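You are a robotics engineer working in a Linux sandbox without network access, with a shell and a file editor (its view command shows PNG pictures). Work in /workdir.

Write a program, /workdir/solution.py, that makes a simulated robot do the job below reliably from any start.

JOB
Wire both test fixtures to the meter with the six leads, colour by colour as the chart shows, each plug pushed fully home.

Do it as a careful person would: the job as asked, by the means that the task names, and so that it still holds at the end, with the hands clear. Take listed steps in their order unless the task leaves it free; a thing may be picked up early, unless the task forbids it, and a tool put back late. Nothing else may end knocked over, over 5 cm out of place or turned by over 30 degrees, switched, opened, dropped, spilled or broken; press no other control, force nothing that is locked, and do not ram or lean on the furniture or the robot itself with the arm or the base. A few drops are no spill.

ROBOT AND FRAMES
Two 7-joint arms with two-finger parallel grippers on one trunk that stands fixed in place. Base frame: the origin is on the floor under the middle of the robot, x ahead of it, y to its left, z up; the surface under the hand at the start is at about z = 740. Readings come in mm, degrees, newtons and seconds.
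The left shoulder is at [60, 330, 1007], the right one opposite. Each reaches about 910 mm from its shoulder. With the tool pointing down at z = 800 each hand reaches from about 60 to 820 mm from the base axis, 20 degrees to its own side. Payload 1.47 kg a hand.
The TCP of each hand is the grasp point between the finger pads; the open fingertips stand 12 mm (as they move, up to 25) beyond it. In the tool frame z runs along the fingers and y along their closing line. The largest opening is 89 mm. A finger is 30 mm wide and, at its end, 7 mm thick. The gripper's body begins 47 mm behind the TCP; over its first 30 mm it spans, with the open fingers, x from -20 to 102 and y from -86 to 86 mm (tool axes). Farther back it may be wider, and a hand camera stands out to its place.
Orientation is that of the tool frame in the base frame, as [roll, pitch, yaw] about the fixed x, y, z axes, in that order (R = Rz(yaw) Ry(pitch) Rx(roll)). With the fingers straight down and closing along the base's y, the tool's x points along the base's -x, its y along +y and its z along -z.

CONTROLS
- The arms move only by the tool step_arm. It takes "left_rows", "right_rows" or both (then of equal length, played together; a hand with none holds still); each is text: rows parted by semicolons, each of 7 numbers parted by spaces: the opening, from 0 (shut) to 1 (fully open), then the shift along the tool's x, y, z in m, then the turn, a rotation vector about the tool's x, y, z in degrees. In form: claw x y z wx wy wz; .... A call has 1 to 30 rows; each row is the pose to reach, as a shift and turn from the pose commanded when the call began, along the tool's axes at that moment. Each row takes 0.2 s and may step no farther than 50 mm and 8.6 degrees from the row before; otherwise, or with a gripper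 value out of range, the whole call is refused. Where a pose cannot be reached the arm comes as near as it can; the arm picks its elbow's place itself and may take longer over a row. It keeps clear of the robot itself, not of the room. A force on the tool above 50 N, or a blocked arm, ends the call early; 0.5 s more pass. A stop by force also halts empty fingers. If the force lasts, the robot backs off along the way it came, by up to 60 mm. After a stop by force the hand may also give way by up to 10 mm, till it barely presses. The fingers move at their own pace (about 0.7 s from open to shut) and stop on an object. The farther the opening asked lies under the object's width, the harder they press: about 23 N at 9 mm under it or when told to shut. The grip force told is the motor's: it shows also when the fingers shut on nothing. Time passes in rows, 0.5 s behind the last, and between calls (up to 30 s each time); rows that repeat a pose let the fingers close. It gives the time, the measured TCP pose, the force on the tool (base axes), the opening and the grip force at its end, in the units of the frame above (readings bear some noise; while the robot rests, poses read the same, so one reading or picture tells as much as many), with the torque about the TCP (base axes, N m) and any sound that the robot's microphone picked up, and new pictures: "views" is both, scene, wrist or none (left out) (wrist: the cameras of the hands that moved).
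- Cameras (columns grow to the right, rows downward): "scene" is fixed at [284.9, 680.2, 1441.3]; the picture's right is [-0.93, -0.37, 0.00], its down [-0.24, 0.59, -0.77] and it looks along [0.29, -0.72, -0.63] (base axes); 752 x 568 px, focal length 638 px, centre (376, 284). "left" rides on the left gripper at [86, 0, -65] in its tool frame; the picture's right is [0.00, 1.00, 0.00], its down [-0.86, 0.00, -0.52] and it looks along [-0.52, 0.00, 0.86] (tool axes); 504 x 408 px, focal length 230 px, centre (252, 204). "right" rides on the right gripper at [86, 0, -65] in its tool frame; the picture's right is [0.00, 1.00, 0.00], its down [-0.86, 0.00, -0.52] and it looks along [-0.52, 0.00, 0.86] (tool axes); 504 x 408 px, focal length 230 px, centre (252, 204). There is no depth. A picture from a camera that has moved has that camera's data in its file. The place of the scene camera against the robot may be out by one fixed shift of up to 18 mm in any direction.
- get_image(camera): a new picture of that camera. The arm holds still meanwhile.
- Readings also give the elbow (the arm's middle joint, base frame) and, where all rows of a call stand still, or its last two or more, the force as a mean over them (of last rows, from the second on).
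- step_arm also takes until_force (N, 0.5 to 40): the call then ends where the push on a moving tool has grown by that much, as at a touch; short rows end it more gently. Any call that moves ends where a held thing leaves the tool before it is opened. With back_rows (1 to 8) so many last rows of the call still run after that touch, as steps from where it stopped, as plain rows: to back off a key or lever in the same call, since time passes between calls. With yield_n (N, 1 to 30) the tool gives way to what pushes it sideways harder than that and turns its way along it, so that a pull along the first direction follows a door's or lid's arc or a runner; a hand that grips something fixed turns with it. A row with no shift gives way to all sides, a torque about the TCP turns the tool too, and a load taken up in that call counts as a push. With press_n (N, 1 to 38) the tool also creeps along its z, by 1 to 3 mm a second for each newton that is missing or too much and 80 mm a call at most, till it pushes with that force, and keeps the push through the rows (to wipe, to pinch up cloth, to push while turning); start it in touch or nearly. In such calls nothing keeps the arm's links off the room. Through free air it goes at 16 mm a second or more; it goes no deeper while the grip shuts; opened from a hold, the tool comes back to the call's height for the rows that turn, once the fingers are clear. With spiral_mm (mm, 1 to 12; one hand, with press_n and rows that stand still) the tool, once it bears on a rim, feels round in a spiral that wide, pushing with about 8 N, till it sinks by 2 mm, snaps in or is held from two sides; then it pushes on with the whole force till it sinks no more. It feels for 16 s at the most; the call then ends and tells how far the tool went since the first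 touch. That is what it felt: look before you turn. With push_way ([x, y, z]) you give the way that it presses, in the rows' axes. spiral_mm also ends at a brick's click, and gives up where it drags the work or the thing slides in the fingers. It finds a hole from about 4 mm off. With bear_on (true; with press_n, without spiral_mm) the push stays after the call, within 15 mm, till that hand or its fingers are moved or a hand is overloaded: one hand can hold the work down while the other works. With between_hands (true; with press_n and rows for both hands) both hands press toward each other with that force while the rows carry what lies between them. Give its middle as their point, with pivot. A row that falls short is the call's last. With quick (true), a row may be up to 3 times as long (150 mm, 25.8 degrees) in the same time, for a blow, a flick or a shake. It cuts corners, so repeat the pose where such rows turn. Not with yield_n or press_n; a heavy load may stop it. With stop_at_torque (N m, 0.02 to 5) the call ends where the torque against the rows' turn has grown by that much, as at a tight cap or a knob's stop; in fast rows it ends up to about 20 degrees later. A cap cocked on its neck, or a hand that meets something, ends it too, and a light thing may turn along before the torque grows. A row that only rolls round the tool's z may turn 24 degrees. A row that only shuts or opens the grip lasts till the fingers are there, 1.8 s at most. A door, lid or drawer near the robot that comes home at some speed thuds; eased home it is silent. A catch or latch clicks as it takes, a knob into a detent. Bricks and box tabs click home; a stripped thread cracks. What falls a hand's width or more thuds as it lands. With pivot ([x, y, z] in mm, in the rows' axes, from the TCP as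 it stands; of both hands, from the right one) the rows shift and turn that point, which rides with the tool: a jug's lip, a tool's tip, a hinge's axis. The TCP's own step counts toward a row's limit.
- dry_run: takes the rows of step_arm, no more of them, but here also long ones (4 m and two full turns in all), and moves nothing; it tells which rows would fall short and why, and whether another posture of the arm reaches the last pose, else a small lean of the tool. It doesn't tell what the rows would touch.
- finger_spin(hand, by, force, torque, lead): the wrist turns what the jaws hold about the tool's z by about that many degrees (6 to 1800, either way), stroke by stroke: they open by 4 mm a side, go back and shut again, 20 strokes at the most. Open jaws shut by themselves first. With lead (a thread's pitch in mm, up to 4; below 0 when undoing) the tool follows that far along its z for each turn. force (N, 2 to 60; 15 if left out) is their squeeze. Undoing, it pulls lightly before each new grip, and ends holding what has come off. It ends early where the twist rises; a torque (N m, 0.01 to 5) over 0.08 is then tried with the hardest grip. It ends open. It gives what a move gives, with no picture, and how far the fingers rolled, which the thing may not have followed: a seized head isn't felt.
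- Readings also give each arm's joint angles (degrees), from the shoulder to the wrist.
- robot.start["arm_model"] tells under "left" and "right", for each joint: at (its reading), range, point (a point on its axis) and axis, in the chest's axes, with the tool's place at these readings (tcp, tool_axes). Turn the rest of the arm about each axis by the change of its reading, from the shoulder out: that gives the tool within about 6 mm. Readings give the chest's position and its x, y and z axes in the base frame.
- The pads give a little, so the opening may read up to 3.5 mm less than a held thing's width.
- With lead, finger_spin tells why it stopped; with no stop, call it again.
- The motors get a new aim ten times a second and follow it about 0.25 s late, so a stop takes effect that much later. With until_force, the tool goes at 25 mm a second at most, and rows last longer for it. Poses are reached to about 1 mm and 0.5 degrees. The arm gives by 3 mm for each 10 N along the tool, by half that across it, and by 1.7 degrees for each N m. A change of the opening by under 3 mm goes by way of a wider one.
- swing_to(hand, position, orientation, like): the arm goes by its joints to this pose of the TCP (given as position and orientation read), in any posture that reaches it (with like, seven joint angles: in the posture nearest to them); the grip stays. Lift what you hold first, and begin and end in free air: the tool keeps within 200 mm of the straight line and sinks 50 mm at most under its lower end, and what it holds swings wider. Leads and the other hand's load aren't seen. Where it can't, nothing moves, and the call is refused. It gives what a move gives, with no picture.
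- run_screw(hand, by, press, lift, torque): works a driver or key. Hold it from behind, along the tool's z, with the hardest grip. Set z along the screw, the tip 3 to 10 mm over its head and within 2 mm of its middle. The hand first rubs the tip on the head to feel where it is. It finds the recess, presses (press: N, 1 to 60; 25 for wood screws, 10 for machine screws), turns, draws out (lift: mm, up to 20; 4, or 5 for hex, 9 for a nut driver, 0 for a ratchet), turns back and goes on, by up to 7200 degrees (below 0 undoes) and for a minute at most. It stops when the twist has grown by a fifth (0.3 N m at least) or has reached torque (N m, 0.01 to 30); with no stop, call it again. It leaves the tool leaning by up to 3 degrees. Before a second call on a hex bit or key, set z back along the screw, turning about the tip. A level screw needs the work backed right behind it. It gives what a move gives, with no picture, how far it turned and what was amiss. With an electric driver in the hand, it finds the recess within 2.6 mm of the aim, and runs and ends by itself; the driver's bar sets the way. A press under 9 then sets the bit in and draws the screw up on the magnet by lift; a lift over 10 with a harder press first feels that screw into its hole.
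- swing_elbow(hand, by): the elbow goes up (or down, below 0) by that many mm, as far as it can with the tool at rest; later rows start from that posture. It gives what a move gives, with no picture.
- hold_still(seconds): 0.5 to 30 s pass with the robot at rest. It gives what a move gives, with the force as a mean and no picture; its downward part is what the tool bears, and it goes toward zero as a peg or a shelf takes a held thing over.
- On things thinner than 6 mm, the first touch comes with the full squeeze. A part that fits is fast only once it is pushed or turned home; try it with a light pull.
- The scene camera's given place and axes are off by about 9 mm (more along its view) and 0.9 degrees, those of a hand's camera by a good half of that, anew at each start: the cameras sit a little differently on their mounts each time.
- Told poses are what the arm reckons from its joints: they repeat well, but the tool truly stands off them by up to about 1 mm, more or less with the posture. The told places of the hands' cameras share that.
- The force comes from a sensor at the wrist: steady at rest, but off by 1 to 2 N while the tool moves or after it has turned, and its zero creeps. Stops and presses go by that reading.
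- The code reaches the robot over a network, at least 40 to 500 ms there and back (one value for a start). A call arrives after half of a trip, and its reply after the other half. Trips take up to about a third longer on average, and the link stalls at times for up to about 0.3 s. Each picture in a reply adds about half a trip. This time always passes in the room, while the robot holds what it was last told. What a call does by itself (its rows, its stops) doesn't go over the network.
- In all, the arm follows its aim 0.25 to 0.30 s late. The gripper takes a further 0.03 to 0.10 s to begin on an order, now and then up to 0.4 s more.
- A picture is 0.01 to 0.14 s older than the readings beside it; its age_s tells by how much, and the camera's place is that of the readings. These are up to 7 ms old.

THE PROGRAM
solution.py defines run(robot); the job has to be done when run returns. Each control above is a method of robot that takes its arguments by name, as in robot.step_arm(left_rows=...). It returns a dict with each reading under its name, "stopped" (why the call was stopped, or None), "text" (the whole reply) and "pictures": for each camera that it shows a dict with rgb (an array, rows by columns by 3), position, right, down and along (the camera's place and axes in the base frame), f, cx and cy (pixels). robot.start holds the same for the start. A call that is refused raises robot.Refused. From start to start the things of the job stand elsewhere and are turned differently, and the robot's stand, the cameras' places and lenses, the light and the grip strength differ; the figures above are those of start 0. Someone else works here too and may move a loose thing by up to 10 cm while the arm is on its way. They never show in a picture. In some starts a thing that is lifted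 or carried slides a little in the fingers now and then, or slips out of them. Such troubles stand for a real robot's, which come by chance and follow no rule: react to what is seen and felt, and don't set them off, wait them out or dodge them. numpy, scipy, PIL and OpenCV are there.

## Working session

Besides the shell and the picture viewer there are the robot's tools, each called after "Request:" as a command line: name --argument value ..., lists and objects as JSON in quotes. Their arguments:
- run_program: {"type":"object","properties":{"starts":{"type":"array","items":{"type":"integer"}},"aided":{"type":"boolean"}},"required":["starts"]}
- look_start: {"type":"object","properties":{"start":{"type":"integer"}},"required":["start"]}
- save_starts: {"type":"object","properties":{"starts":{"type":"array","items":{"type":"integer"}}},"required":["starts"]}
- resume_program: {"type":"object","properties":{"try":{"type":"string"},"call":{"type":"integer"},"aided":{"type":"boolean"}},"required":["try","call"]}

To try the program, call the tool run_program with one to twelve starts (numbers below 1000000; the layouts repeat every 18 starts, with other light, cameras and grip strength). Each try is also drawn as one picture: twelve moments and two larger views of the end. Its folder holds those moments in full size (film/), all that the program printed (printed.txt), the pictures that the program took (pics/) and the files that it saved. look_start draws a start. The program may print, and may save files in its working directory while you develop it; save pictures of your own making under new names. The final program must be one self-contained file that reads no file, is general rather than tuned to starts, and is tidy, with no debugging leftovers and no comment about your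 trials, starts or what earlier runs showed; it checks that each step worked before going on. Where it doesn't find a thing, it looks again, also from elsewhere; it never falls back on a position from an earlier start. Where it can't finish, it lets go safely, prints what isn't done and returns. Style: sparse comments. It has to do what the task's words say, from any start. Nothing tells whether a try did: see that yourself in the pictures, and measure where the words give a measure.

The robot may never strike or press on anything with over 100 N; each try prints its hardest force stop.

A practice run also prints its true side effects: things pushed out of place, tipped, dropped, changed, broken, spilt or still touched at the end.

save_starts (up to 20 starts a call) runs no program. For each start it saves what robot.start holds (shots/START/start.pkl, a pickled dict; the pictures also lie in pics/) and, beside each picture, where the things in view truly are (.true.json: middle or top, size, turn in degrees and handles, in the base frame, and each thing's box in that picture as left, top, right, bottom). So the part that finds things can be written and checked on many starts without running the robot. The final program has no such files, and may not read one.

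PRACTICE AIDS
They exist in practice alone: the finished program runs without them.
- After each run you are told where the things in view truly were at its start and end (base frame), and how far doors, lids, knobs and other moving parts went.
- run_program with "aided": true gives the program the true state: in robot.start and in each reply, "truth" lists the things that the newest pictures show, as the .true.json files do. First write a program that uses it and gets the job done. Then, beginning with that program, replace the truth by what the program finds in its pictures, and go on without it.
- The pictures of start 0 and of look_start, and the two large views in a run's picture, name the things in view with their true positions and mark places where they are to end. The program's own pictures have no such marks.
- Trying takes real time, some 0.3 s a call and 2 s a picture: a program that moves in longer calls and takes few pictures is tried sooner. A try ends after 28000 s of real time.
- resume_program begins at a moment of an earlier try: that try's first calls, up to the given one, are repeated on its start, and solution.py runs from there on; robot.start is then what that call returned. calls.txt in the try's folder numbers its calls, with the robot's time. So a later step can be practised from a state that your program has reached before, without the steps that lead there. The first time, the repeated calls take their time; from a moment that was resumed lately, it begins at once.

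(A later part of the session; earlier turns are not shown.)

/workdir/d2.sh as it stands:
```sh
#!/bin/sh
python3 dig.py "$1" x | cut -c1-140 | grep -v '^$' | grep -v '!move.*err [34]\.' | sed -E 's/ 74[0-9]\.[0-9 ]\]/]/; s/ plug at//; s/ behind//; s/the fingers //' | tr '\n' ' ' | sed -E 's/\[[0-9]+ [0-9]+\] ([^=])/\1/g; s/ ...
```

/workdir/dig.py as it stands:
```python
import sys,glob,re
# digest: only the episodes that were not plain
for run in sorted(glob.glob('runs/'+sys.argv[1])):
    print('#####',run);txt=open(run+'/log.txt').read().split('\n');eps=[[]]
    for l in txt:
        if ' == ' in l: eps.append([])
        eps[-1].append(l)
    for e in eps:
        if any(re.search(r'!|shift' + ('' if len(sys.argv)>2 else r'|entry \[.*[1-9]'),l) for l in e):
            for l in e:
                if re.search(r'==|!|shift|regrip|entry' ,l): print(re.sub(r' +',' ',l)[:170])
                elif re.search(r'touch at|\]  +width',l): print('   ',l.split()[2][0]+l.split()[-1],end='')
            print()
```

View /workdir/tmp/a.png

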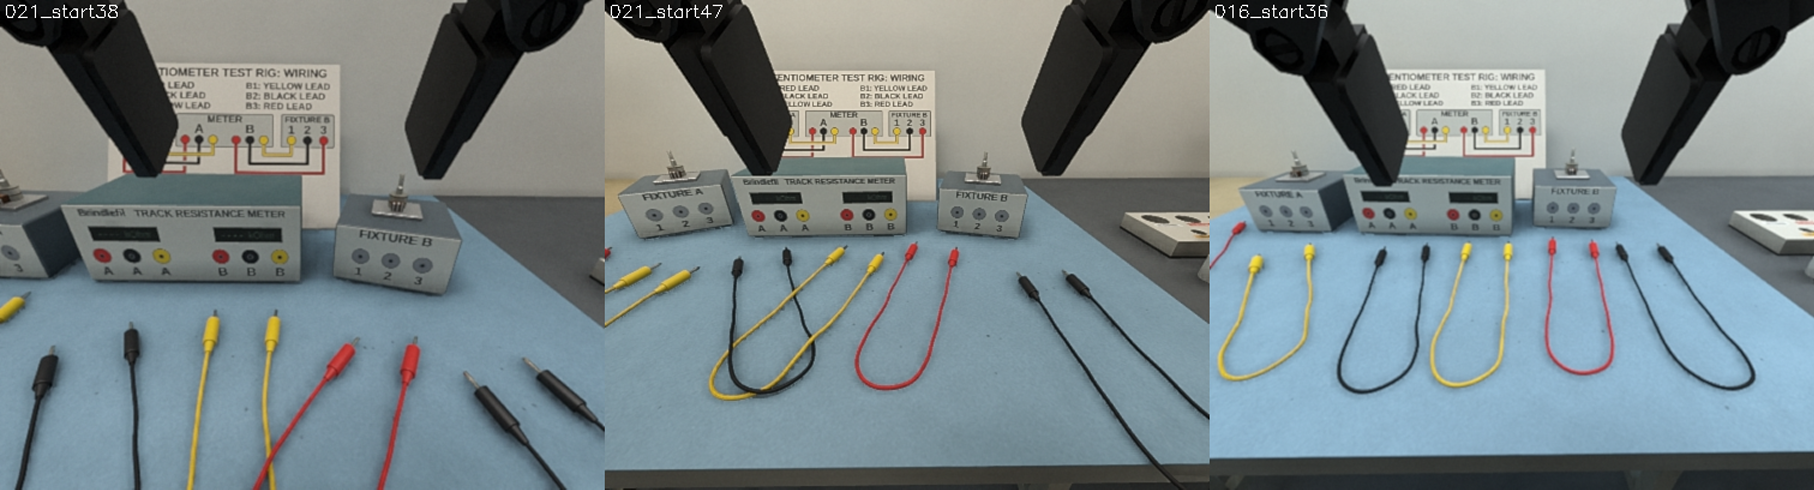

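View /workdir/runs/021_start38/film.png

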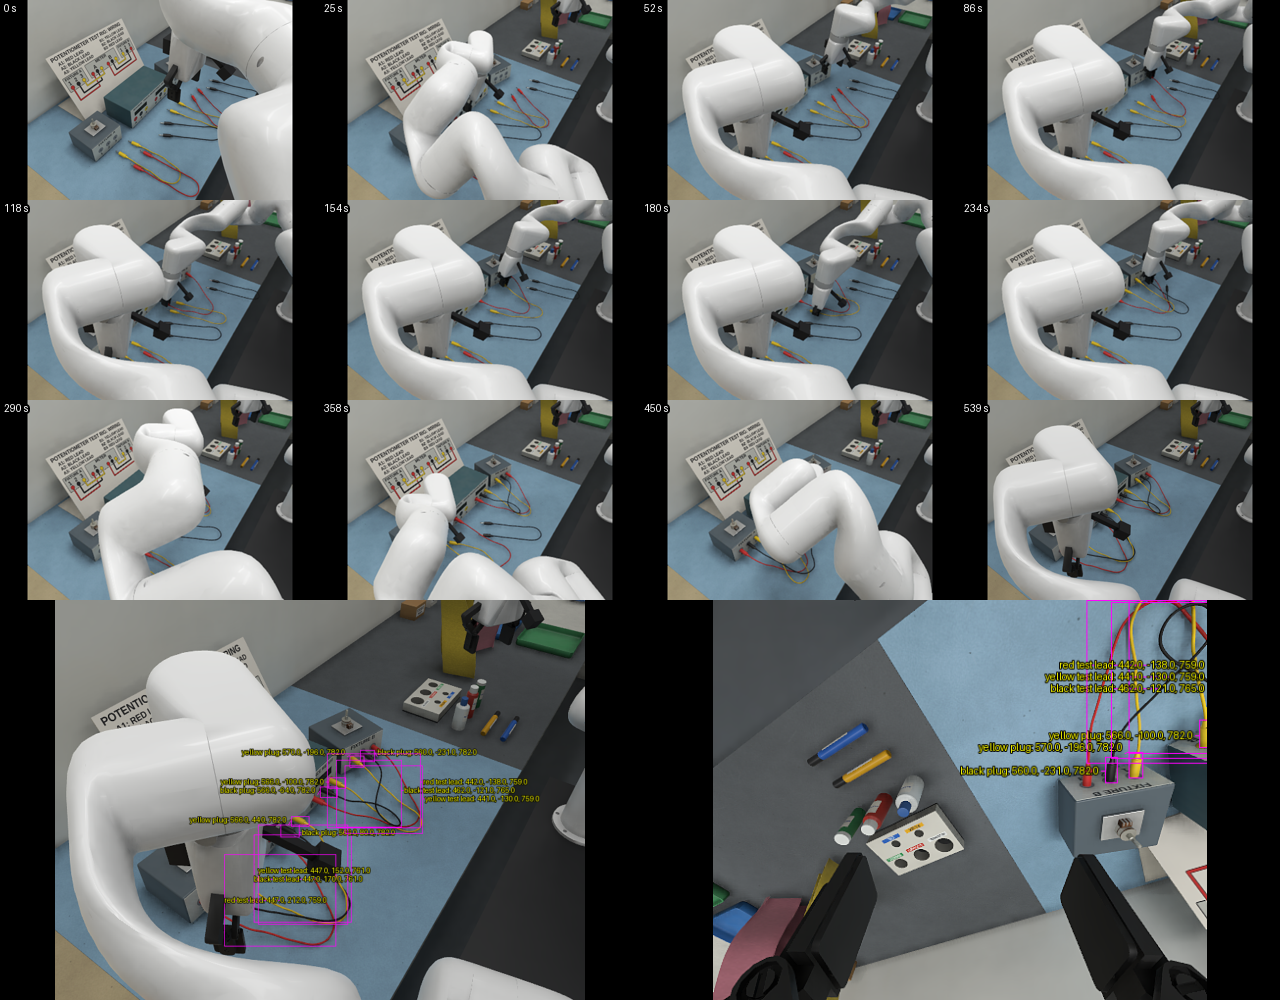

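Request:
run_program --starts '[42,43,44,45,49,50,53,54,57,58,59,64]'

```text
start 42: the program ran to its end; ended at 596 s after 307 calls; force stops 0; side effects: none; picture: runs/023_start42/film.png
truly, at the start (base frame, mm): red test lead middle [472.0, 221.0, 743.0]; red plug middle [608.0, 213.0, 746.0], turned -107.0 degrees; red plug middle [590.0, 152.0, 746.0], turned -107.0 degrees; black test lead middle [467.0, -23.0, 743.0]; black plug middle [600.0, -48.0, 746.0], turned -113.0 degrees; black plug middle [574.0, -107.0, 746.0], turned -117.0 degrees; yellow test lead middle [471.0, 60.0, 743.0]; yellow plug middle [608.0, 60.0, 746.0], turned -102.0 degrees; yellow plug middle [592.0, -2.0, 746.0], turned -107.0 degrees; yellow test lead middle [437.0, -191.0, 743.0]; yellow plug middle [570.0, -166.0, 746.0], turned -93.0 degrees; yellow plug middle [568.0, -229.0, 746.0], turned -93.0 degrees; black test lead middle [430.0, -468.0, 744.0]; black plug middle [565.0, -444.0, 746.0], turned -92.0 degrees; black plug middle [560.0, -508.0, 746.0], turned -95.0 degrees; red test lead middle [480.0, -419.0, 743.0]
truly, at the end (base frame, mm): red test lead middle [537.0, 45.0, 761.0]; red plug middle [664.0, 139.0, 782.0], turned -75.0 degrees; red plug middle [661.0, -30.0, 782.0], turned -92.0 degrees; black test lead middle [542.0, 14.0, 760.0]; black plug middle [674.0, 105.0, 782.0], turned -75.0 degrees; black plug middle [659.0, -66.0, 782.0], turned -92.0 degrees; yellow test lead middle [546.0, -12.0, 761.0]; yellow plug middle [683.0, 70.0, 782.0], turned -75.0 degrees; yellow plug middle [658.0, -102.0, 782.0], turned -92.0 degrees; yellow test lead middle [537.0, -302.0, 759.0]; yellow plug middle [652.0, -246.0,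 782.0], turned -92.0 degrees; yellow plug middle [679.0, -351.0, 782.0], turned -85.0 degrees; black test lead middle [593.0, -265.0, 773.0]; black plug middle [654.0, -210.0, 782.0], turned -92.0 degrees; black plug middle [681.0, -387.0, 782.0], turned -86.0 degrees; red test lead middle [556.0, -306.0, 761.0]
All twelve plugs are home.

start 43: the program ran to its end; ended at 498 s after 298 calls; force stops 0; side effects: none; picture: runs/023_start43/film.png
truly, at the start (base frame, mm): red test lead middle [276.0, 243.0, 742.0]; red plug middle [411.0, 261.0, 746.0], turned -96.0 degrees; red plug middle [404.0, 197.0, 746.0], turned -96.0 degrees; black test lead middle [350.0, 3.0, 743.0]; black plug middle [484.0, 25.0, 746.0], turned -94.0 degrees; black plug middle [479.0, -38.0, 746.0], turned -94.0 degrees; yellow test lead middle [348.0, 134.0, 743.0]; yellow plug middle [477.0, 178.0, 746.0], turned -85.0 degrees; yellow plug middle [483.0, 114.0, 746.0], turned -85.0 degrees; yellow test lead middle [336.0, -148.0, 743.0]; yellow plug middle [471.0, -134.0, 746.0], turned -97.0 degrees; yellow plug middle [463.0, -198.0, 746.0], turned -97.0 degrees; black test lead middle [271.0, -318.0, 743.0]; black plug middle [406.0, -346.0, 746.0], turned -117.0 degrees; black plug middle [376.0, -403.0, 746.0], turned -117.0 degrees; red test lead middle [362.0, -291.0, 743.0]
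truly, at the end (base frame, mm): red test lead middle [438.0, 103.0, 761.0]; red plug middle [552.0, 193.0, 782.0], turned -96.0 degrees; red plug middle [574.0, 23.0, 782.0], turned -90.0 degrees; black test lead middle [437.0, 67.0, 761.0]; black plug middle [549.0, 157.0, 782.0], turned -96.0 degrees; black plug middle [573.0, -13.0, 782.0], turned -90.0 degrees; yellow test lead middle [435.0, 37.0, 760.0]; yellow plug middle [545.0, 122.0, 782.0], turned -96.0 degrees; yellow plug middle [573.0, -49.0, 782.0], turned -90.0 degrees; yellow test lead middle [430.0, -235.0, 758.0]; yellow plug middle [573.0, -193.0, 782.0], turned -90.0 degrees; yellow plug middle [541.0, -291.0, 782.0], turned -87.0 degrees; black test lead middle [434.0, -232.0, 762.0]; black plug middle [573.0, -157.0, 782.0], turned -90.0 degrees; black plug middle [543.0, -327.0, 782.0], turned -87.0 degrees; red test lead middle [444.0, -239.0, 761.0]
All twelve plugs are home.

start 44: the program ran to its end; ended at 1082 s after 595 calls; force stops 0; side effects: none; picture: runs/023_start44/film.png
truly, at the start (base frame, mm): red test lead middle [446.0, 117.0, 743.0]; red plug middle [552.0, 202.0, 746.0], turned -64.0 degrees; red plug middle [580.0, 145.0, 746.0], turned -67.0 degrees; black test lead middle [429.0, -87.0, 743.0]; black plug middle [565.0, -93.0, 746.0], turned -106.0 degrees; black plug middle [547.0, -154.0, 746.0], turned -106.0 degrees; yellow test lead middle [377.0, 54.0, 743.0]; yellow plug middle [511.0, 28.0, 746.0], turned -112.0 degrees; yellow plug middle [484.0, -30.0, 746.0], turned -115.0 degrees; yellow test lead middle [401.0, -194.0, 743.0]; yellow plug middle [535.0, -220.0, 746.0], turned -115.0 degrees; yellow plug middle [508.0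, -278.0, 746.0], turned -115.0 degrees; black test lead middle [401.0, -456.0, 743.0]; black plug middle [536.0, -441.0, 746.0], turned -98.0 degrees; black plug middle [528.0, -505.0, 746.0], turned -98.0 degrees; red test lead middle [355.0, -375.0, 743.0]
truly, at the end (base frame, mm): red test lead middle [513.0, -18.0, 763.0]; red plug middle [619.0, 81.0, 782.0], turned -80.0 degrees; red plug middle [611.0, -83.0, 782.0], turned -91.0 degrees; black test lead middle [503.0, -56.0, 761.0]; black plug middle [626.0, 46.0, 782.0], turned -80.0 degrees; black plug middle [610.0, -119.0, 782.0], turned -91.0 degrees; yellow test lead middle [505.0, -68.0, 758.0]; yellow plug middle [632.0, 10.0, 782.0], turned -80.0 degrees; yellow plug middle [609.0, -154.0, 782.0], turned -91.0 degrees; yellow test lead middle [502.0, -316.0, 760.0]; yellow plug middle [606.0, -299.0, 782.0], turned -91.0 degrees; yellow plug middle [615.0, -422.0, 782.0], turned -88.0 degrees; black test lead middle [493.0, -362.0, 760.0]; black plug middle [607.0, -263.0, 782.0], turned -91.0 degrees; black plug middle [616.0, -458.0, 782.0], turned -88.0 degrees; red test lead middle [502.0, -356.0, 761.0]
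All twelve plugs are home.

start 45: the program ran to its end; ended at 567 s after 315 calls; force stops 0; side effects: none; picture: runs/023_start45/film.png
truly, at the start (base frame, mm): red test lead middle [373.0, 336.0, 743.0]; red plug middle [512.0, 331.0, 746.0], turned -102.0 degrees; red plug middle [490.0, 272.0, 746.0], turned -105.0 degrees; black test lead middle [417.0, 0.0, 743.0]; black plug middle [550.0, 30.0, 746.0], turned -91.0 degrees; black plug middle [549.0, -35.0, 746.0], turned -91.0 degrees; yellow test lead middle [391.0, 238.0, 743.0]; yellow plug middle [520.0, 196.0, 746.0], turned -118.0 degrees; yellow plug middle [488.0, 140.0, 746.0], turned -124.0 degrees; yellow test lead middle [414.0, -83.0, 743.0]; yellow plug middle [550.0, -75.0, 746.0], turned -100.0 degrees; yellow plug middle [539.0, -138.0, 746.0], turned -100.0 degrees; black test lead middle [335.0, -294.0, 743.0]; black plug middle [467.0, -319.0, 746.0], turned -112.0 degrees; black plug middle [450.0, -363.0, 746.0], turned -104.0 degrees; red test lead middle [430.0, -295.0, 743.0]
truly, at the end (base frame, mm): red test lead middle [479.0, 162.0, 761.0]; red plug middle [590.0, 268.0, 782.0], turned -90.0 degrees; red plug middle [614.0, 72.0, 782.0], turned -92.0 degrees; black test lead middle [480.0, 119.0, 761.0]; black plug middle [590.0, 232.0, 782.0], turned -89.0 degrees; black plug middle [613.0, 36.0, 782.0], turned -92.0 degrees; yellow test lead middle [479.0, 103.0, 760.0]; yellow plug middle [590.0, 196.0, 782.0], turned -90.0 degrees; yellow plug middle [612.0, 0.0, 782.0], turned -92.0 degrees; yellow test lead middle [489.0, -208.0, 756.0]; yellow plug middle [607.0, -144.0, 782.0], turned -92.0 degrees; yellow plug middle [623.0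, -273.0, 782.0], turned -95.0 degrees; black test lead middle [492.0, -209.0, 762.0]; black plug middle [609.0, -108.0, 782.0], turned -92.0 degrees; black plug middle [619.0, -309.0, 782.0], turned -95.0 degrees; red test lead middle [503.0, -208.0, 760.0]
All twelve plugs are home.

start 49: the program ran to its end; ended at 635 s after 305 calls; force stops 0; side effects: none; picture: runs/023_start49/film.png
truly, at the start (base frame, mm): red test lead middle [390.0, 250.0, 743.0]; red plug middle [504.0, 329.0, 746.0], turned -72.0 degrees; red plug middle [523.0, 268.0, 746.0], turned -71.0 degrees; black test lead middle [435.0, 92.0, 743.0]; black plug middle [572.0, 95.0, 746.0], turned -102.0 degrees; black plug middle [558.0, 33.0, 746.0], turned -102.0 degrees; yellow test lead middle [445.0, 228.0, 743.0]; yellow plug middle [582.0, 225.0, 746.0], turned -105.0 degrees; yellow plug middle [563.0, 164.0, 746.0], turned -103.0 degrees; yellow test lead middle [423.0, -43.0, 744.0]; yellow plug middle [543.0, -6.0, 746.0], turned 111.0 degrees; yellow plug middle [551.0, -85.0, 746.0], turned 68.0 degrees; black test lead middle [471.0, -269.0, 743.0]; black plug middle [605.0, -296.0, 746.0], turned -115.0 degrees; black plug middle [578.0, -354.0, 746.0], turned -115.0 degrees; red test lead middle [425.0, -180.0, 743.0]
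truly, at the end (base frame, mm): red test lead middle [541.0, 230.0, 761.0]; red plug middle [675.0, 323.0, 782.0], turned -85.0 degrees; red plug middle [654.0, 129.0, 782.0], turned -90.0 degrees; black test lead middle [543.0, 188.0, 759.0]; black plug middle [678.0, 287.0, 782.0], turned -85.0 degrees; black plug middle [653.0, 93.0, 782.0], turned -91.0 degrees; yellow test lead middle [545.0, 164.0, 760.0]; yellow plug middle [681.0, 251.0, 782.0], turned -85.0 degrees; yellow test lead middle [528.0, -130.0, 759.0]; yellow plug middle [651.0, -87.0, 782.0], turned 89.0 degrees; yellow plug middle [646.0, -183.0, 782.0], turned 87.0 degrees; black test lead middle [545.0, -122.0, 774.0]; black plug middle [652.0, -51.0, 782.0], turned -91.0 degrees; black plug middle [644.0, -219.0, 782.0], turned -93.0 degrees; red test lead middle [538.0, -146.0, 763.0]; red plug middle [652.0, -15.0, 782.0], turned -91.0 degrees
All twelve plugs are home.

start 50: the program ran to its end; ended at 656 s after 387 calls; force stops 0; side effects: none; picture: runs/023_start50/film.png
truly, at the start (base frame, mm): red test lead middle [467.0, 272.0, 744.0]; red plug middle [572.0, 359.0, 746.0], turned -64.0 degrees; red plug middle [599.0, 302.0, 746.0], turned -64.0 degrees; black test lead middle [472.0, 61.0, 743.0]; black plug middle [606.0, 87.0, 746.0], turned -92.0 degrees; black plug middle [601.0, 23.0, 746.0], turned -96.0 degrees; yellow test lead middle [533.0, 267.0, 743.0]; yellow plug middle [663.0, 223.0, 746.0], turned -125.0 degrees; yellow plug middle [626.0, 169.0, 746.0], turned -117.0 degrees; yellow test lead middle [490.0, -29.0, 743.0]; yellow plug middle [620.0, -29.0, 746.0], turned -106.0 degrees; yellow plug middle [616.0, -91.0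, 746.0], turned -111.0 degrees; black test lead middle [388.0, -188.0, 739.0]; black plug middle [524.0, -178.0, 746.0], turned -99.0 degrees; black plug middle [513.0, -241.0, 746.0], turned -100.0 degrees; red test lead middle [512.0, -236.0, 743.0]
truly, at the end (base frame, mm): red test lead middle [586.0, 243.0, 760.0]; red plug middle [712.0, 336.0, 782.0], turned -97.0 degrees; red plug middle [696.0, 128.0, 782.0], turned -85.0 degrees; black test lead middle [585.0, 194.0, 762.0]; black plug middle [708.0, 300.0, 782.0], turned -97.0 degrees; black plug middle [699.0, 92.0, 782.0], turned -85.0 degrees; yellow test lead middle [584.0, 172.0, 760.0]; yellow plug middle [704.0, 264.0, 782.0], turned -97.0 degrees; yellow plug middle [702.0, 56.0, 782.0], turned -86.0 degrees; yellow test lead middle [593.0, -160.0, 760.0]; yellow plug middle [713.0, -87.0, 782.0], turned -85.0 degrees; yellow plug middle [728.0, -210.0, 782.0], turned -89.0 degrees; black test lead middle [596.0, -153.0, 762.0]; black plug middle [710.0, -51.0, 782.0], turned -85.0 degrees; black plug middle [729.0, -246.0, 782.0], turned -89.0 degrees; red test lead middle [607.0, -160.0, 761.0]
All twelve plugs are home.

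start 53: the program ran to its end; ended at 549 s after 298 calls; force stops 0; side effects: none; picture: runs/023_start53/film.png
truly, at the start (base frame, mm): red test lead middle [401.0, 141.0, 743.0]; red plug middle [534.0, 169.0, 746.0], turned -92.0 degrees; red plug middle [532.0, 105.0, 746.0], turned -92.0 degrees; black test lead middle [476.0, -118.0, 745.0]; black plug middle [577.0, -31.0, 746.0], turned -60.0 degrees; black plug middle [609.0, -87.0, 746.0], turned -60.0 degrees; yellow test lead middle [371.0, -48.0, 742.0]; yellow plug middle [503.0, -14.0, 746.0], turned -89.0 degrees; yellow plug middle [504.0, -78.0, 746.0], turned -89.0 degrees; yellow test lead middle [463.0, -166.0, 743.0]; yellow plug middle [599.0, -170.0, 746.0], turned -105.0 degrees; yellow plug middle [583.0, -231.0, 746.0], turned -105.0 degrees; black test lead middle [489.0, -405.0, 743.0]; black plug middle [625.0, -410.0, 746.0], turned -102.0 degrees; black plug middle [608.0, -471.0, 746.0], turned -106.0 degrees; red test lead middle [498.0, -342.0, 744.0]
truly, at the end (base frame, mm): red test lead middle [538.0, 65.0, 760.0]; red plug middle [647.0, 169.0, 782.0], turned -92.0 degrees; red plug middle [674.0, -27.0, 782.0], turned -90.0 degrees; black test lead middle [537.0, 28.0, 762.0]; black plug middle [645.0, 133.0, 782.0], turned -92.0 degrees; black plug middle [674.0, -63.0, 782.0], turned -90.0 degrees; yellow test lead middle [537.0, 2.0, 760.0]; yellow plug middle [644.0, 97.0, 782.0], turned -92.0 degrees; yellow plug middle [673.0, -99.0, 782.0], turned -90.0 degrees; yellow test lead middle [554.0, -264.0, 758.0]; yellow plug middle [673.0, -243.0, 782.0], turned -90.0 degrees; yellow plug middle [678.0, -346.0, 782.0], turned -92.0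 degrees; black test lead middle [552.0, -307.0, 761.0]; black plug middle [673.0, -207.0, 782.0], turned -90.0 degrees; black plug middle [677.0, -382.0, 782.0], turned -92.0 degrees; red test lead middle [561.0, -291.0, 761.0]
All twelve plugs are home.

start 54: the program ran to its end; ended at 652 s after 354 calls; force stops 0; side effects: none; picture: runs/023_start54/film.png
truly, at the start (base frame, mm): red test lead middle [607.0, 301.0, 743.0]; red plug middle [713.0, 386.0, 746.0], turned -64.0 degrees; red plug middle [740.0, 329.0, 746.0], turned -64.0 degrees; black test lead middle [513.0, -25.0, 743.0]; black plug middle [637.0, 31.0, 746.0], turned -79.0 degrees; black plug middle [649.0, -32.0, 746.0], turned -79.0 degrees; yellow test lead middle [521.0, 108.0, 743.0]; yellow plug middle [619.0, 203.0, 746.0], turned -59.0 degrees; yellow plug middle [651.0, 148.0, 746.0], turned -59.0 degrees; yellow test lead middle [520.0, -122.0, 743.0]; yellow plug middle [653.0, -94.0, 746.0], turned -92.0 degrees; yellow plug middle [651.0, -158.0, 746.0], turned -92.0 degrees; black test lead middle [513.0, -353.0, 743.0]; black plug middle [648.0, -332.0, 746.0], turned -95.0 degrees; black plug middle [642.0, -396.0, 746.0], turned -95.0 degrees; red test lead middle [530.0, -240.0, 743.0]
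truly, at the end (base frame, mm): red test lead middle [588.0, 172.0, 762.0]; red plug middle [718.0, 258.0, 782.0], turned -94.0 degrees; red plug middle [706.0, 77.0, 782.0], turned -93.0 degrees; black test lead middle [586.0, 130.0, 761.0]; black plug middle [715.0, 222.0, 782.0], turned -93.0 degrees; black plug middle [704.0, 41.0, 782.0], turned -93.0 degrees; yellow test lead middle [585.0, 113.0, 761.0]; yellow plug middle [713.0, 186.0, 782.0], turned -94.0 degrees; yellow plug middle [702.0, 5.0, 782.0], turned -93.0 degrees; yellow test lead middle [584.0, -198.0, 757.0]; yellow plug middle [695.0, -138.0, 782.0], turned -93.0 degrees; yellow plug middle [727.0, -236.0, 782.0], turned -93.0 degrees; black test lead middle [608.0, -190.0, 766.0]; black plug middle [697.0, -102.0, 782.0], turned -93.0 degrees; black plug middle [725.0, -272.0, 782.0], turned -93.0 degrees; red test lead middle [595.0, -190.0, 762.0]
All twelve plugs are home.

start 57: the program ran to its end; ended at 631 s after 357 calls; force stops 0; side effects: none; picture: runs/023_start57/film.png
truly, at the start (base frame, mm): red test lead middle [498.0, 415.0, 743.0]; red plug middle [629.0, 378.0, 746.0], turned -119.0 degrees; red plug middle [598.0, 322.0, 746.0], turned -119.0 degrees; black test lead middle [506.0, 75.0, 743.0]; black plug middle [633.0, 123.0, 746.0], turned -81.0 degrees; black plug middle [641.0, 59.0, 746.0], turned -88.0 degrees; yellow test lead middle [476.0, 180.0, 743.0]; yellow plug middle [592.0, 251.0, 746.0], turned -72.0 degrees; yellow plug middle [612.0, 190.0, 746.0], turned -72.0 degrees; yellow test lead middle [486.0, 7.0, 743.0]; yellow plug middle [622.0, 8.0, 746.0], turned -102.0 degrees; yellow plug middle [607.0, -55.0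, 746.0], turned -103.0 degrees; black test lead middle [506.0, -298.0, 743.0]; black plug middle [638.0, -253.0, 746.0], turned -80.0 degrees; black plug middle [638.0, -317.0, 746.0], turned -86.0 degrees; red test lead middle [504.0, -261.0, 743.0]
truly, at the end (base frame, mm): red test lead middle [590.0, 224.0, 762.0]; red plug middle [708.0, 330.0, 782.0], turned -91.0 degrees; red plug middle [715.0, 124.0, 782.0], turned -92.0 degrees; black test lead middle [590.0, 180.0, 762.0]; black plug middle [707.0, 294.0, 782.0], turned -90.0 degrees; black plug middle [714.0, 88.0, 782.0], turned -92.0 degrees; yellow test lead middle [589.0, 164.0, 761.0]; yellow plug middle [707.0, 258.0, 782.0], turned -91.0 degrees; yellow plug middle [712.0, 52.0, 782.0], turned -93.0 degrees; yellow test lead middle [598.0, -116.0, 758.0]; yellow plug middle [706.0, -92.0, 782.0], turned -93.0 degrees; yellow plug middle [727.0, -189.0, 782.0], turned -97.0 degrees; black test lead middle [597.0, -122.0, 756.0]; black plug middle [707.0, -56.0, 782.0], turned -92.0 degrees; black plug middle [723.0, -225.0, 782.0], turned -97.0 degrees; red test lead middle [600.0, -131.0, 760.0]
All twelve plugs are home.

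start 58: the program ran to its end; ended at 918 s after 434 calls; force stops 0; side effects: none; picture: runs/023_start58/film.png
truly, at the start (base frame, mm): red test lead middle [433.0, 331.0, 743.0]; red plug middle [567.0, 359.0, 746.0], turned -92.0 degrees; red plug middle [565.0, 295.0, 746.0], turned -92.0 degrees; black test lead middle [425.0, 57.0, 743.0]; black plug middle [561.0, 89.0, 746.0], turned -90.0 degrees; black plug middle [553.0, 29.0, 746.0], turned -87.0 degrees; yellow test lead middle [375.0, 201.0, 743.0]; yellow plug middle [499.0, 256.0, 746.0], turned -79.0 degrees; yellow plug middle [511.0, 193.0, 746.0], turned -79.0 degrees; yellow test lead middle [424.0, -17.0, 743.0]; yellow plug middle [559.0, -18.0, 746.0], turned -101.0 degrees; yellow plug middle [546.0, -82.0, 746.0], turned -108.0 degrees; black test lead middle [410.0, -406.0, 743.0]; black plug middle [511.0, -314.0, 746.0], turned -61.0 degrees; black plug middle [541.0, -370.0, 746.0], turned -61.0 degrees; red test lead middle [374.0, -206.0, 743.0]
truly, at the end (base frame, mm): red test lead middle [502.0, 222.0, 760.0]; red plug middle [634.0, 298.0, 782.0], turned -94.0 degrees; red plug middle [621.0, 130.0, 782.0], turned -95.0 degrees; black test lead middle [565.0, 106.0, 776.0]; black plug middle [631.0, 262.0, 782.0], turned -92.0 degrees; black plug middle [618.0, 94.0, 782.0], turned -94.0 degrees; yellow test lead middle [497.0, 154.0, 759.0]; yellow plug middle [629.0, 226.0, 782.0], turned -94.0 degrees; yellow plug middle [615.0, 58.0, 782.0], turned -95.0 degrees; yellow test lead middle [486.0, -128.0, 756.0]; yellow plug middle [601.0, -85.0, 782.0], turned -95.0 degrees; yellow plug middle [619.0, -196.0, 782.0], turned -105.0 degrees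; black test lead middle [530.0, -95.0, 767.0]; black plug middle [606.0, -49.0, 782.0], turned -96.0 degrees; black plug middle [610.0, -231.0, 782.0], turned -105.0 degrees; red test lead middle [492.0, -119.0, 763.0]
All twelve plugs are home.

start 59: the program ran to its end; ended at 593 s after 337 calls; force stops 1, the hardest at 50 N; side effects: none; picture: runs/023_start59/film.png
truly, at the start (base frame, mm): red test lead middle [425.0, 166.0, 742.0]; red plug middle [561.0, 175.0, 746.0], turned -100.0 degrees; red plug middle [550.0, 112.0, 746.0], turned -100.0 degrees; black test lead middle [474.0, -89.0, 743.0]; black plug middle [588.0, -13.0, 746.0], turned -70.0 degrees; black plug middle [610.0, -74.0, 746.0], turned -70.0 degrees; yellow test lead middle [530.0, 148.0, 744.0]; yellow plug middle [662.0, 161.0, 746.0], turned -96.0 degrees; yellow plug middle [655.0, 97.0, 746.0], turned -96.0 degrees; yellow test lead middle [533.0, -108.0, 745.0]; yellow plug middle [670.0, -139.0, 746.0], turned -129.0 degrees; yellow plug middle [630.0, -189.0, 746.0], turned -129.0 degrees; black test lead middle [412.0, -390.0, 742.0]; black plug middle [541.0, -348.0, 746.0], turned -80.0 degrees; black plug middle [547.0, -411.0, 746.0], turned -85.0 degrees; red test lead middle [504.0, -350.0, 743.0]
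truly, at the end (base frame, mm): red test lead middle [593.0, 119.0, 759.0]; red plug middle [705.0, 213.0, 782.0], turned -78.0 degrees; red plug middle [722.0, 16.0, 782.0], turned -91.0 degrees; black test lead middle [595.0, 62.0, 763.0]; black plug middle [713.0, 177.0, 782.0], turned -78.0 degrees; black plug middle [722.0, -20.0, 782.0], turned -91.0 degrees; yellow test lead middle [599.0, 52.0, 760.0]; yellow plug middle [720.0, 142.0, 782.0], turned -78.0 degrees; yellow plug middle [721.0, -56.0, 782.0], turned -91.0 degrees; yellow test lead middle [594.0, -252.0, 760.0]; yellow plug middle [719.0, -200.0, 782.0], turned -91.0 degrees; yellow plug middle [724.0, -284.0, 782.0], turned -99.0 degrees; black test lead middle [595.0, -226.0, 762.0]; black plug middle [720.0, -164.0, 782.0], turned -91.0 degrees; black plug middle [718.0, -319.0, 782.0], turned -99.0 degrees; red test lead middle [598.0, -238.0, 759.0]
All twelve plugs are home.

start 64: the program crashed; ended at 1664 s after 903 calls; force stops 0; side effects: none; picture: runs/023_start64/film.png
truly, at the start (base frame, mm): red test lead middle [420.0, 307.0, 743.0]; red plug middle [557.0, 315.0, 746.0], turned -100.0 degrees; red plug middle [545.0, 252.0, 746.0], turned -100.0 degrees; black test lead middle [410.0, 45.0, 743.0]; black plug middle [546.0, 62.0, 746.0], turned -97.0 degrees; black plug middle [538.0, -2.0, 746.0], turned -97.0 degrees; yellow test lead middle [311.0, 90.0, 742.0]; yellow plug middle [446.0, 108.0, 746.0], turned -96.0 degrees; yellow plug middle [439.0, 44.0, 746.0], turned -96.0 degrees; yellow test lead middle [411.0, -41.0, 743.0]; yellow plug middle [547.0, -39.0, 746.0], turned -103.0 degrees; yellow plug middle [533.0, -101.0, 746.0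], turned -103.0 degrees; black test lead middle [430.0, -395.0, 743.0]; black plug middle [555.0, -366.0, 746.0], turned -94.0 degrees; black plug middle [570.0, -424.0, 746.0], turned -89.0 degrees; red test lead middle [438.0, -314.0, 743.0]
truly, at the end (base frame, mm): red test lead middle [398.0, 63.0, 752.0]; red plug middle [379.0, 197.0, 747.0], turned -37.0 degrees; red plug middle [592.0, 71.0, 782.0], turned -85.0 degrees; black test lead middle [480.0, 138.0, 759.0]; black plug middle [606.0, 243.0, 782.0], turned -90.0 degrees; black plug middle [595.0, 36.0, 782.0], turned -85.0 degrees; yellow test lead middle [482.0, 104.0, 760.0]; yellow plug middle [606.0, 207.0, 782.0], turned -90.0 degrees; yellow plug middle [598.0, 0.0, 782.0], turned -85.0 degrees; yellow test lead middle [516.0, -252.0, 757.0]; yellow plug middle [610.0, -144.0, 782.0], turned -85.0 degrees; yellow plug middle [609.0, -257.0, 782.0], turned -93.0 degrees; black test lead middle [506.0, -201.0, 770.0]; black plug middle [607.0, -108.0, 782.0], turned -85.0 degrees; black plug middle [608.0, -293.0, 782.0], turned -92.0 degrees; red test lead middle [524.0, -181.0, 771.0]
Looking for the meter and fixture A again: it found no way there; nothing moved
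Checking side A: the pin is not in the hole
Traceback (most recent call last):
  File "solution.py", line 1634, in run
    Job(robot).run()
    ~~~~~~~~~~~~~~^^
  File "solution.py", line 1621, in run
    self.work()
    ~~~~~~~~~^^
  File "solution.py", line 1613, in work
    self.wire(side)
    ~~~~~~~~~^^^^^^
  File "solution.py", line 1541, in wire
    leads = self.find_leads(side)
  File "solution.py", line 1275, in find_leads
    plan = self.overview(side, *viewpoint)
  File "solution.py", line 1249, in overview
    self.go_aloft(hand, hand.within_reach(camera_pose(position, yaw, -8.0)))
    ~~~~~~~~~~~~~^^^^^^^^^^^^^^^^^^^^^^^^^^^^^^^^^^^^^^^^^^^^^^^^^^^^^^^^^^^
  File "solution.py", line 1169, in go_aloft
    self.travel(hand, pose, FULL_OPEN)
    ~~~~~~~~~~~^^^^^^^^^^^^^^^^^^^^^^^
  File "solution.py", line 1164, in travel
    hand.move(*via, goal, opening=opening, step=45, settle=1)
    ~~~~~~~~~^^^^^^^^^^^^^^^^^^^^^^^^^^^^^^^^^^^^^^^^^^^^^^^^
  File "solution.py", line 784, in move
    self.send(remaining, step, settle)
    ~~~~~~~~~^^^^^^^^^^^^^^^^^^^^^^^^^
  File "solution.py", line 775, in send
    MOVED(self, poses[first:first + 30][-1], options)  # DEBUG
    ~~~~~^^^^^^^^^^^^^^^^^^^^^^^^^^^^^^^^^^^^^^^^^^^^
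  File "solution.py", line 1672, in MOVED
    if DBG["calls"] > LIMIT: raise SystemError("limit")
                             ^^^^^^^^^^^^^^^^^^^^^^^^^^
SystemError: limit
```

```bash
cd /workdir; ./d2.sh '023*' 300; grep -h "pushed out" runs/023*/log.txt | awk '{printf "%.1f\n", $NF=="None"?99:$NF}' | sort -n | uniq -c | tr '\n' ' '
```

```text
# runs/023_start42 
# runs/023_start43 
# runs/023_start44 
[114] red meter B [ 543.8 -248.2] 40.0 right tilt 6 skew -12 room -1.0 entry [-0. 6.] t0.2 w12.8!SETBACK the plug sits badly in the fingers 
[138] red meter B [ 553. -236.] 35.0 shift: right hold 80, skew 0 tilt 1 room 0.9, by [-56.3 32.5 0. ] yaw -132 turn 0 t-0.4 w3.2!jerk after 56 [ 2.6 -1.1 0.3] !jerk after 1 [ 3.6 -1.4 0.6] 
[287] red meter A [588. 151.2] 80.0 shift: left hold 115, skew -24 tilt 1 room -1.0, by [-93.6 16.5 0. ] yaw 42 turn 0 t1.5 w2.5!jerk after 1 [ 3.3 -1.4 -1.3] !jerk after 1 [ 3.4 -1.4 -1.3] !box A [ 0.5 -1.3 0. ] 0.8 
[310] red meter A [604. 145.2] 75.0 shift: left hold 225, skew 0 tilt 1 room -1.0, by [-153.2 128.6 0. ] yaw -23 turn 0 t7.4!SETBACK came down on something 
[325] red meter A [604. 148.] 70.0 shift: left hold 145, skew 0 tilt 1 room -1.0, by [-152.6 26.9 0. ] yaw 53 turn 0 t5.3!SETBACK came down on something 
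[340] red meter A [605.8 149.8] 70.0 shift: left hold 190, skew 0 tilt 1 room -1.0, by [-95.3 -55. 0. ] yaw 37 turn 0 t4.9!SETBACK came down on something 
[377] red meter A [603. 149.] 60.0 shift: left hold 90, skew -24 tilt 1 room -1.0, by [-107.2 90. 0. ] yaw 38 turn 0 t1.4 w2.8!jerk after 3 [ 3.3 -0.9 -1.3] !jerk after 3 [ 4.2 -0.9 -1.4] 
[402] red meter A [618.8 133.8] 55.0 shift: left hold 140, skew 0 tilt 1 room -1.0, by [-164.7 138.2 0. ] yaw 66 turn 0 t4.7!SETBACK came down on something 
[419] red meter A [619. 134.] 50.0 shift: left hold 90, skew 0 tilt 1 room -1.0, by [-80.3 95.8 0. ] yaw 54 turn 0 t1.3 w2.5!jerk after 6 [ 4.4 -1. -1.7] !jerk after 2 [ 5.4 -0.5 -2.5] 
[440] red meter A [610. 126.] 55.0 shift: left hold 170, skew 0 tilt 1 room -1.0, by [-32.5 -89.3 0. ] yaw 64 turn 0 t5.0!SETBACK came down on something 
[453] red meter A [610. 125.2] 55.0 shift: left hold 135, skew 0 tilt 1 room -1.0, by [-128.6 153.2 0. ] yaw 63 turn 0 t4.9!SETBACK came down on something 
[480] red meter A [609. 123.2] 55.0 shift: right hold 205, skew 0 tilt 1 room -1.0, by [ 51.4 -61.3 0. ] yaw 18 turn 0 t-0.2 w2.5!snagged [ 548.3 -106.3 887.6] [ 1.1 3.4 -2.2] 
[505] red meter A [595. 65.5] 110.0 shift: left hold 150, skew -24 tilt 14 room 11.6, by [-140. 0. 0.] yaw 27 turn 0 t4.5!SETBACK came down on something 
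[518] red meter A [599. 68.2] 105.0 shift: left hold 180, skew 0 tilt 14 room 1.1, by [-130.2 109.3 0. ] yaw 42 turn 0 t1.7 w1.2!jerk after 155 [ 2.9 -0.5 0.4] !jerk after 3 [ 3.8 -0.8 0.6] 
[539] red meter A [589. 89.2] 20.0 shift: left hold 45, skew 0 tilt 1 room -0.8, by [-45.7 1.6 0. ] yaw 31 turn 9 t1.4 w2.5 
# runs/023_start45 
[115] black meter B [ 476.2 -286.2] -55.0 right tilt 6 skew 0 room -1.0 entry [ -0. -24.] t12.9!SETBACK came down on something 
# runs/023_start49 
[181] black fixture A2 [566.5 96.] -10.0 left tilt 6 skew 0 room 29.4 entry [0. 0.] t1.4 w12.8!probe [2.8 0.6 0.6] [ 0. -0.1 1.1] tilt 6 [-0.2 -0.1 0. ] lean -0 
# runs/023_start50 
[115] black meter B [ 531.5 -143.2] 5.0 right tilt 6 skew 0 room -1.0 entry [-48. 0.] t1.5 t1.7 w3.3!SETBACK did not close on the plug 
[136] black meter B [ 497.8 -145.] 0.0 right tilt 6 skew 0 room -1.0 entry [0. 0.] t1.9 w12.9!probe [ 9.7 1.1 -2.1] [-3.6 0.8 -2.8] tilt 6 [-1. -0.1 0. ] lean 0 
[224] red meter A [611.5 270.5] 30.0 left tilt 6 skew 0 room -1.0 entry [21. 0.] t1.2 t1.2 w12.9!SETBACK the plug sits badly in the fingers 
[269] red meter A [647. 299. 747.] 60.0 left tilt 6 skew -12 room -1.0 entry [6. 6.] t1.0 t0.8 w12.3!slide 4.0 0.5 width 12.3 !probe [7.7 0. 0.3] [-0.6 0. -0.4] tilt 6 [-1.3 -0.2 0. ] lean 0 !push again [-21.9 -2.4 -2.2] [0.2 0.2 0. ] !check red meter A None 
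# runs/023_start53 
[134] black fixture B2 [ 604.8 -469.8] -30.0 right tilt 6 skew 0 room 31.8 entry [0. 0.] 
# runs/023_start54 
[257] red meter A [734. 325.] 25.0 shift: left hold 65, skew 0 tilt 1 room 23.0, by [-70.9 -36.2 0. ] yaw 25 turn -3 t0.8 w2.7 
[298] red meter A [671.5 281.5] 30.0 shift: left hold 80, skew 0 tilt 1 room 4.7, by [-123.1 -21.7 0. ] yaw 17 turn 0 t0.6 w2.7 
# runs/023_start57 
[180] black meter A [664.8 11.] 75.0 shift: left hold 235, skew 0 tilt 1 room 0.6, by [-82.3 47.5 0. ] yaw -67 turn 0 t0.6 w2.5 
[221] black meter A [648. -60.8] -5.0 left tilt 6 skew 0 room -1.0 entry [-42. -33.] t3.7 t3.0 w2.5!SETBACK did not close on the plug 
[241] black meter A [662. -59.] -15.0 shift: left hold 110, skew 0 tilt 1 room 7.7, by [-107.2 90. 0. ] yaw 100 turn 0 t0.8 w2.1 
# runs/023_start58 
[73] yellow fixture B1 [541.2 -82.] -20.0 right tilt 6 skew 0 room 21.2 entry [0. 0.] t1.4 w12.8!probe [ 9.7 -2.3 0.5] [-2.2 1.6 0.2] tilt 6 [-1.2 -0. 0. ] lean 4 
[93] yellow meter B [569.2 -17.] -15.0 shift: right hold 215, skew 0 tilt 1 room 8.3, by [ 19.1 -108.3 0. ] yaw -80 turn 0 t1.5 w2.0 
[112] yellow meter B [534.5 -28.8] 30.0 right tilt 6 skew 0 room -1.0 entry [ -0. -21.] t12.4!SETBACK came down on something 
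[151] yellow meter B [533. -28.5] 30.0 shift: right hold 180, skew 0 tilt 1 room 4.4, by [ -8.7 -49.2 0. ] yaw -117 turn 0 t1.4 w2.0 
[171] yellow meter B [506. -55.5] 30.0 right tilt 6 skew 0 room -1.0 entry [ 6. -24.] t11.6!SETBACK came down on something 
[186] yellow meter B [507.5 -53.8] 25.0 shift: right hold 175, skew 0 tilt 1 room 0.4, by [ 0. -50. 0.] yaw -104 turn 0 t1.6 w2.3 
[205] yellow meter B [485.8 -83.2] 35.0 right tilt 6 skew 0 room -1.0 entry [ 3. -15.] t10.8!SETBACK came down on something 
[220] yellow meter B [485. -83.2] 35.0 shift: right hold 200, skew 0 tilt 1 room 2.8, by [ 61.3 -51.4 0. ] yaw -61 turn 0 t1.5 w2.9 
[239] yellow meter B [ 494.5 -144.8] 30.0 right tilt 6 skew 0 room -1.0 entry [39. 0.] t1.7 t1.8 w12.8!probe [ 2.2 -0.1 0.4] [ 0.1 -0.4 1. ] tilt 6 [-0.2 0.1 0. ] lean 0 
# runs/023_start59 
[132] black meter B [ 579. -302.] -15.0 right tilt 6 skew 0 room -1.0 entry [ 0. -21.] t4.8 w2.9!move right [ 550.8 -316.6 755.2] -14 6 err 25.2 -0.0 [-0.3 0.4 0.3] stopped in row 4 (right hand): the force on t !SETBACK did not close on the plug 
[151] black meter B [ 586. -317.] -20.0 shift: right hold 100, skew 0 tilt 1 room 22.7, by [-55. -95.3 0. ] yaw -137 turn 0 t1.0 w2.4 
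# runs/023_start64 
[95] red meter B [ 538. -221.] 40.0 right tilt 6 skew 0 room -1.0 entry [-21. 24.] t6.9!SETBACK came down on something 
[130] red meter B [ 538. -222.] 40.0 shift: right hold 85, skew 0 tilt 1 room -1.0, by [-134.2 77.5 0. ] yaw 32 turn 0 t4.6!SETBACK came down on something 
[163] red meter B [ 539.8 -209.2] 55.0 right tilt 6 skew -24 room -1.0 entry None shift: right hold 140, skew 0 tilt 1 room 11.7, by [-61.3 51.4 0. ] yaw -67 turn 0 t1.2 w3.2 
[256] yellow fixture A3 [440.2 110.] -5.0 left tilt 6 skew 0 room 0.8 entry [0. 0.] t1.5 w12.8!probe [ 0.1 -0.5 0.8] [-0.6 0.5 1.1] tilt 6 [0.2 0.1 0. ] lean -0 
[335] red fixture A1 [551. 316.] 35.0 left tilt 6 skew 0 room 14.0 entry [0. 0.] t1.6 w12.8!SETBACK the pin is not in the hole 
[368] red fixture A1 [552. 314.] 40.0 shift: left hold 90, skew 0 tilt 1 room 14.5, by [-108.3 19.1 0. ] yaw 43 turn 0 t1.6 w2.0 
[387] red fixture A1 [449.8 322.8] 70.0 left tilt 6 skew 0 room 43.4 entry [0. 0.] t1.4 w12.8!push again [-14.9 -1.7 -1.7] [-1.7 -0.3 0.2] !check red fixture A1 None 
[422] red fixture A1 [585.8 269.5] 25.0 shift: left hold 145, skew 0 tilt 1 room 4.0, by [-49.2 8.7 0. ] yaw 20 turn 0 t1.7 w2.0 
[441] red fixture A1 [551.8 261.] 15.0 left tilt None skew None room 1.0 entry None shift: left hold 145, skew 0 tilt 1 room 14.4, by [-82.3 -47.5 0. ] yaw 29 turn 0 t1.5 w2.0 
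[462] red fixture A1 [454.2 220.] 35.0 shift: left hold 65, skew 0 tilt 1 room 9.3, by [-43.3 -21.8 0. ] yaw 39 turn 5 t1.6 w2.7 
[481] red fixture A1 [406. 208.] 50.0 shift: left hold 80, skew 0 tilt 1 room 28.7, by [-61.1 22.2 0. ] yaw 58 turn 0 t1.5 w2.4 
[500] red fixture A1 [354.2 224.] 80.0 left tilt 6 skew 0 room 43.0 entry [0. 0.] t1.6 w12.8!SETBACK the pin is not in the hole !box A [ 1.6 1.2 -0. ] -1.0 
[531] red fixture A1 [355. 224.] 80.0 shift: left hold 45, skew 0 tilt 1 room 49.7, by [49.3 -6.3 0. ] yaw 83 turn -18 
[562] red fixture A1 [416.2 214.] 65.0 shift: left hold 110, skew 0 tilt 1 room 16.7, by [-65. 0. 0.] yaw 72 turn 0 t1.5 w2.4 
[581] red fixture A1 [374.8 196.8] 70.0 left tilt 6 skew 0 room 25.2 entry [0. 0.] t1.6 w12.8!push again [-13.8 -2.2 -1. ] [-2.7 -0.3 1.6] !check red fixture A1 6.999999999999997 !box A [ 1.6 0.6 -0. ] -0.9 !box A [ -0.4 -36.1 -0. ] 0.0 !check red fixture A1 None !check black fixture A2 None !check 
[648] red fixture A1 [592.8 280.8] 20.0 left tilt 6 skew -24 room -1.0 entry [-42. 0.] !SETBACK came down on something 
[673] red fixture A1 [592. 280.] 20.0 shift: left hold 100, skew 0 tilt 1 room 4.1, by [-123.1 21.7 0. ] yaw 19 turn 0 t1.8 w2.4 
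[704] red fixture A1 [476.2 285.] 35.0 left tilt 6 skew 0 room 42.3 entry [0. 0.] t1.6 w12.8!jerk after 104 [0.2 0.7 3.8] !jerk after 0 [-1.3 0.9 3.7] !caught [567.5 242.6 787. ] [-1.3 0.9 3.7] !SETBACK the lead is caught 
[742] red fixture A1 [476. 285.8] 35.0 shift: left hold 45, skew 0 tilt 1 room 47.0, by [-21.4 -39.2 0. ] yaw 31 turn -11 t1.3 w3.2 
[773] red fixture A1 [459.2 238.] 20.0 left tilt 6 skew 0 room 18.6 entry [0. 0.] t1.7 w12.8!jerk after 114 [-0.1 0.7 3.8] !jerk after 0 [-1.1 1. 3.4] !caught [567.1 241.9 787.5] [-1.1 1. 3.4] !SETBACK the lead is caught 
[810] red fixture A1 [459.2 237.] 20.0 shift: left hold 75, skew 0 tilt 1 room 24.6, by [-47. -17.1 0. ] yaw 24 turn 0 t1.7 w2.4 
[841] red fixture A1 [413. 225.2] 40.0 left tilt 6 skew 0 room 23.4 entry [0. 0.] t1.5 w12.8!jerk after 158 [1.2 0.3 3.9] !jerk after 1 [-1.2 0.8 3.5] !caught [565.2 243.2 786.8] [-1.2 0.8 3.5] !SETBACK the lead is caught 
[878] red fixture A1 [412.2 225.2] 40.0 shift: left hold 115, skew 0 tilt 1 room 33.2, by [-25. -43.3 0. ] yaw 60 turn 0 t1.5 w2.4 

      1 -3.0       1 -2.5       2 -2.0      14 -1.5      16 -1.0      19 -0.5       3 -0.0      49 0.0      27 0.5      11 1.0       2 1.5       1 8.5       3 99.0 
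```

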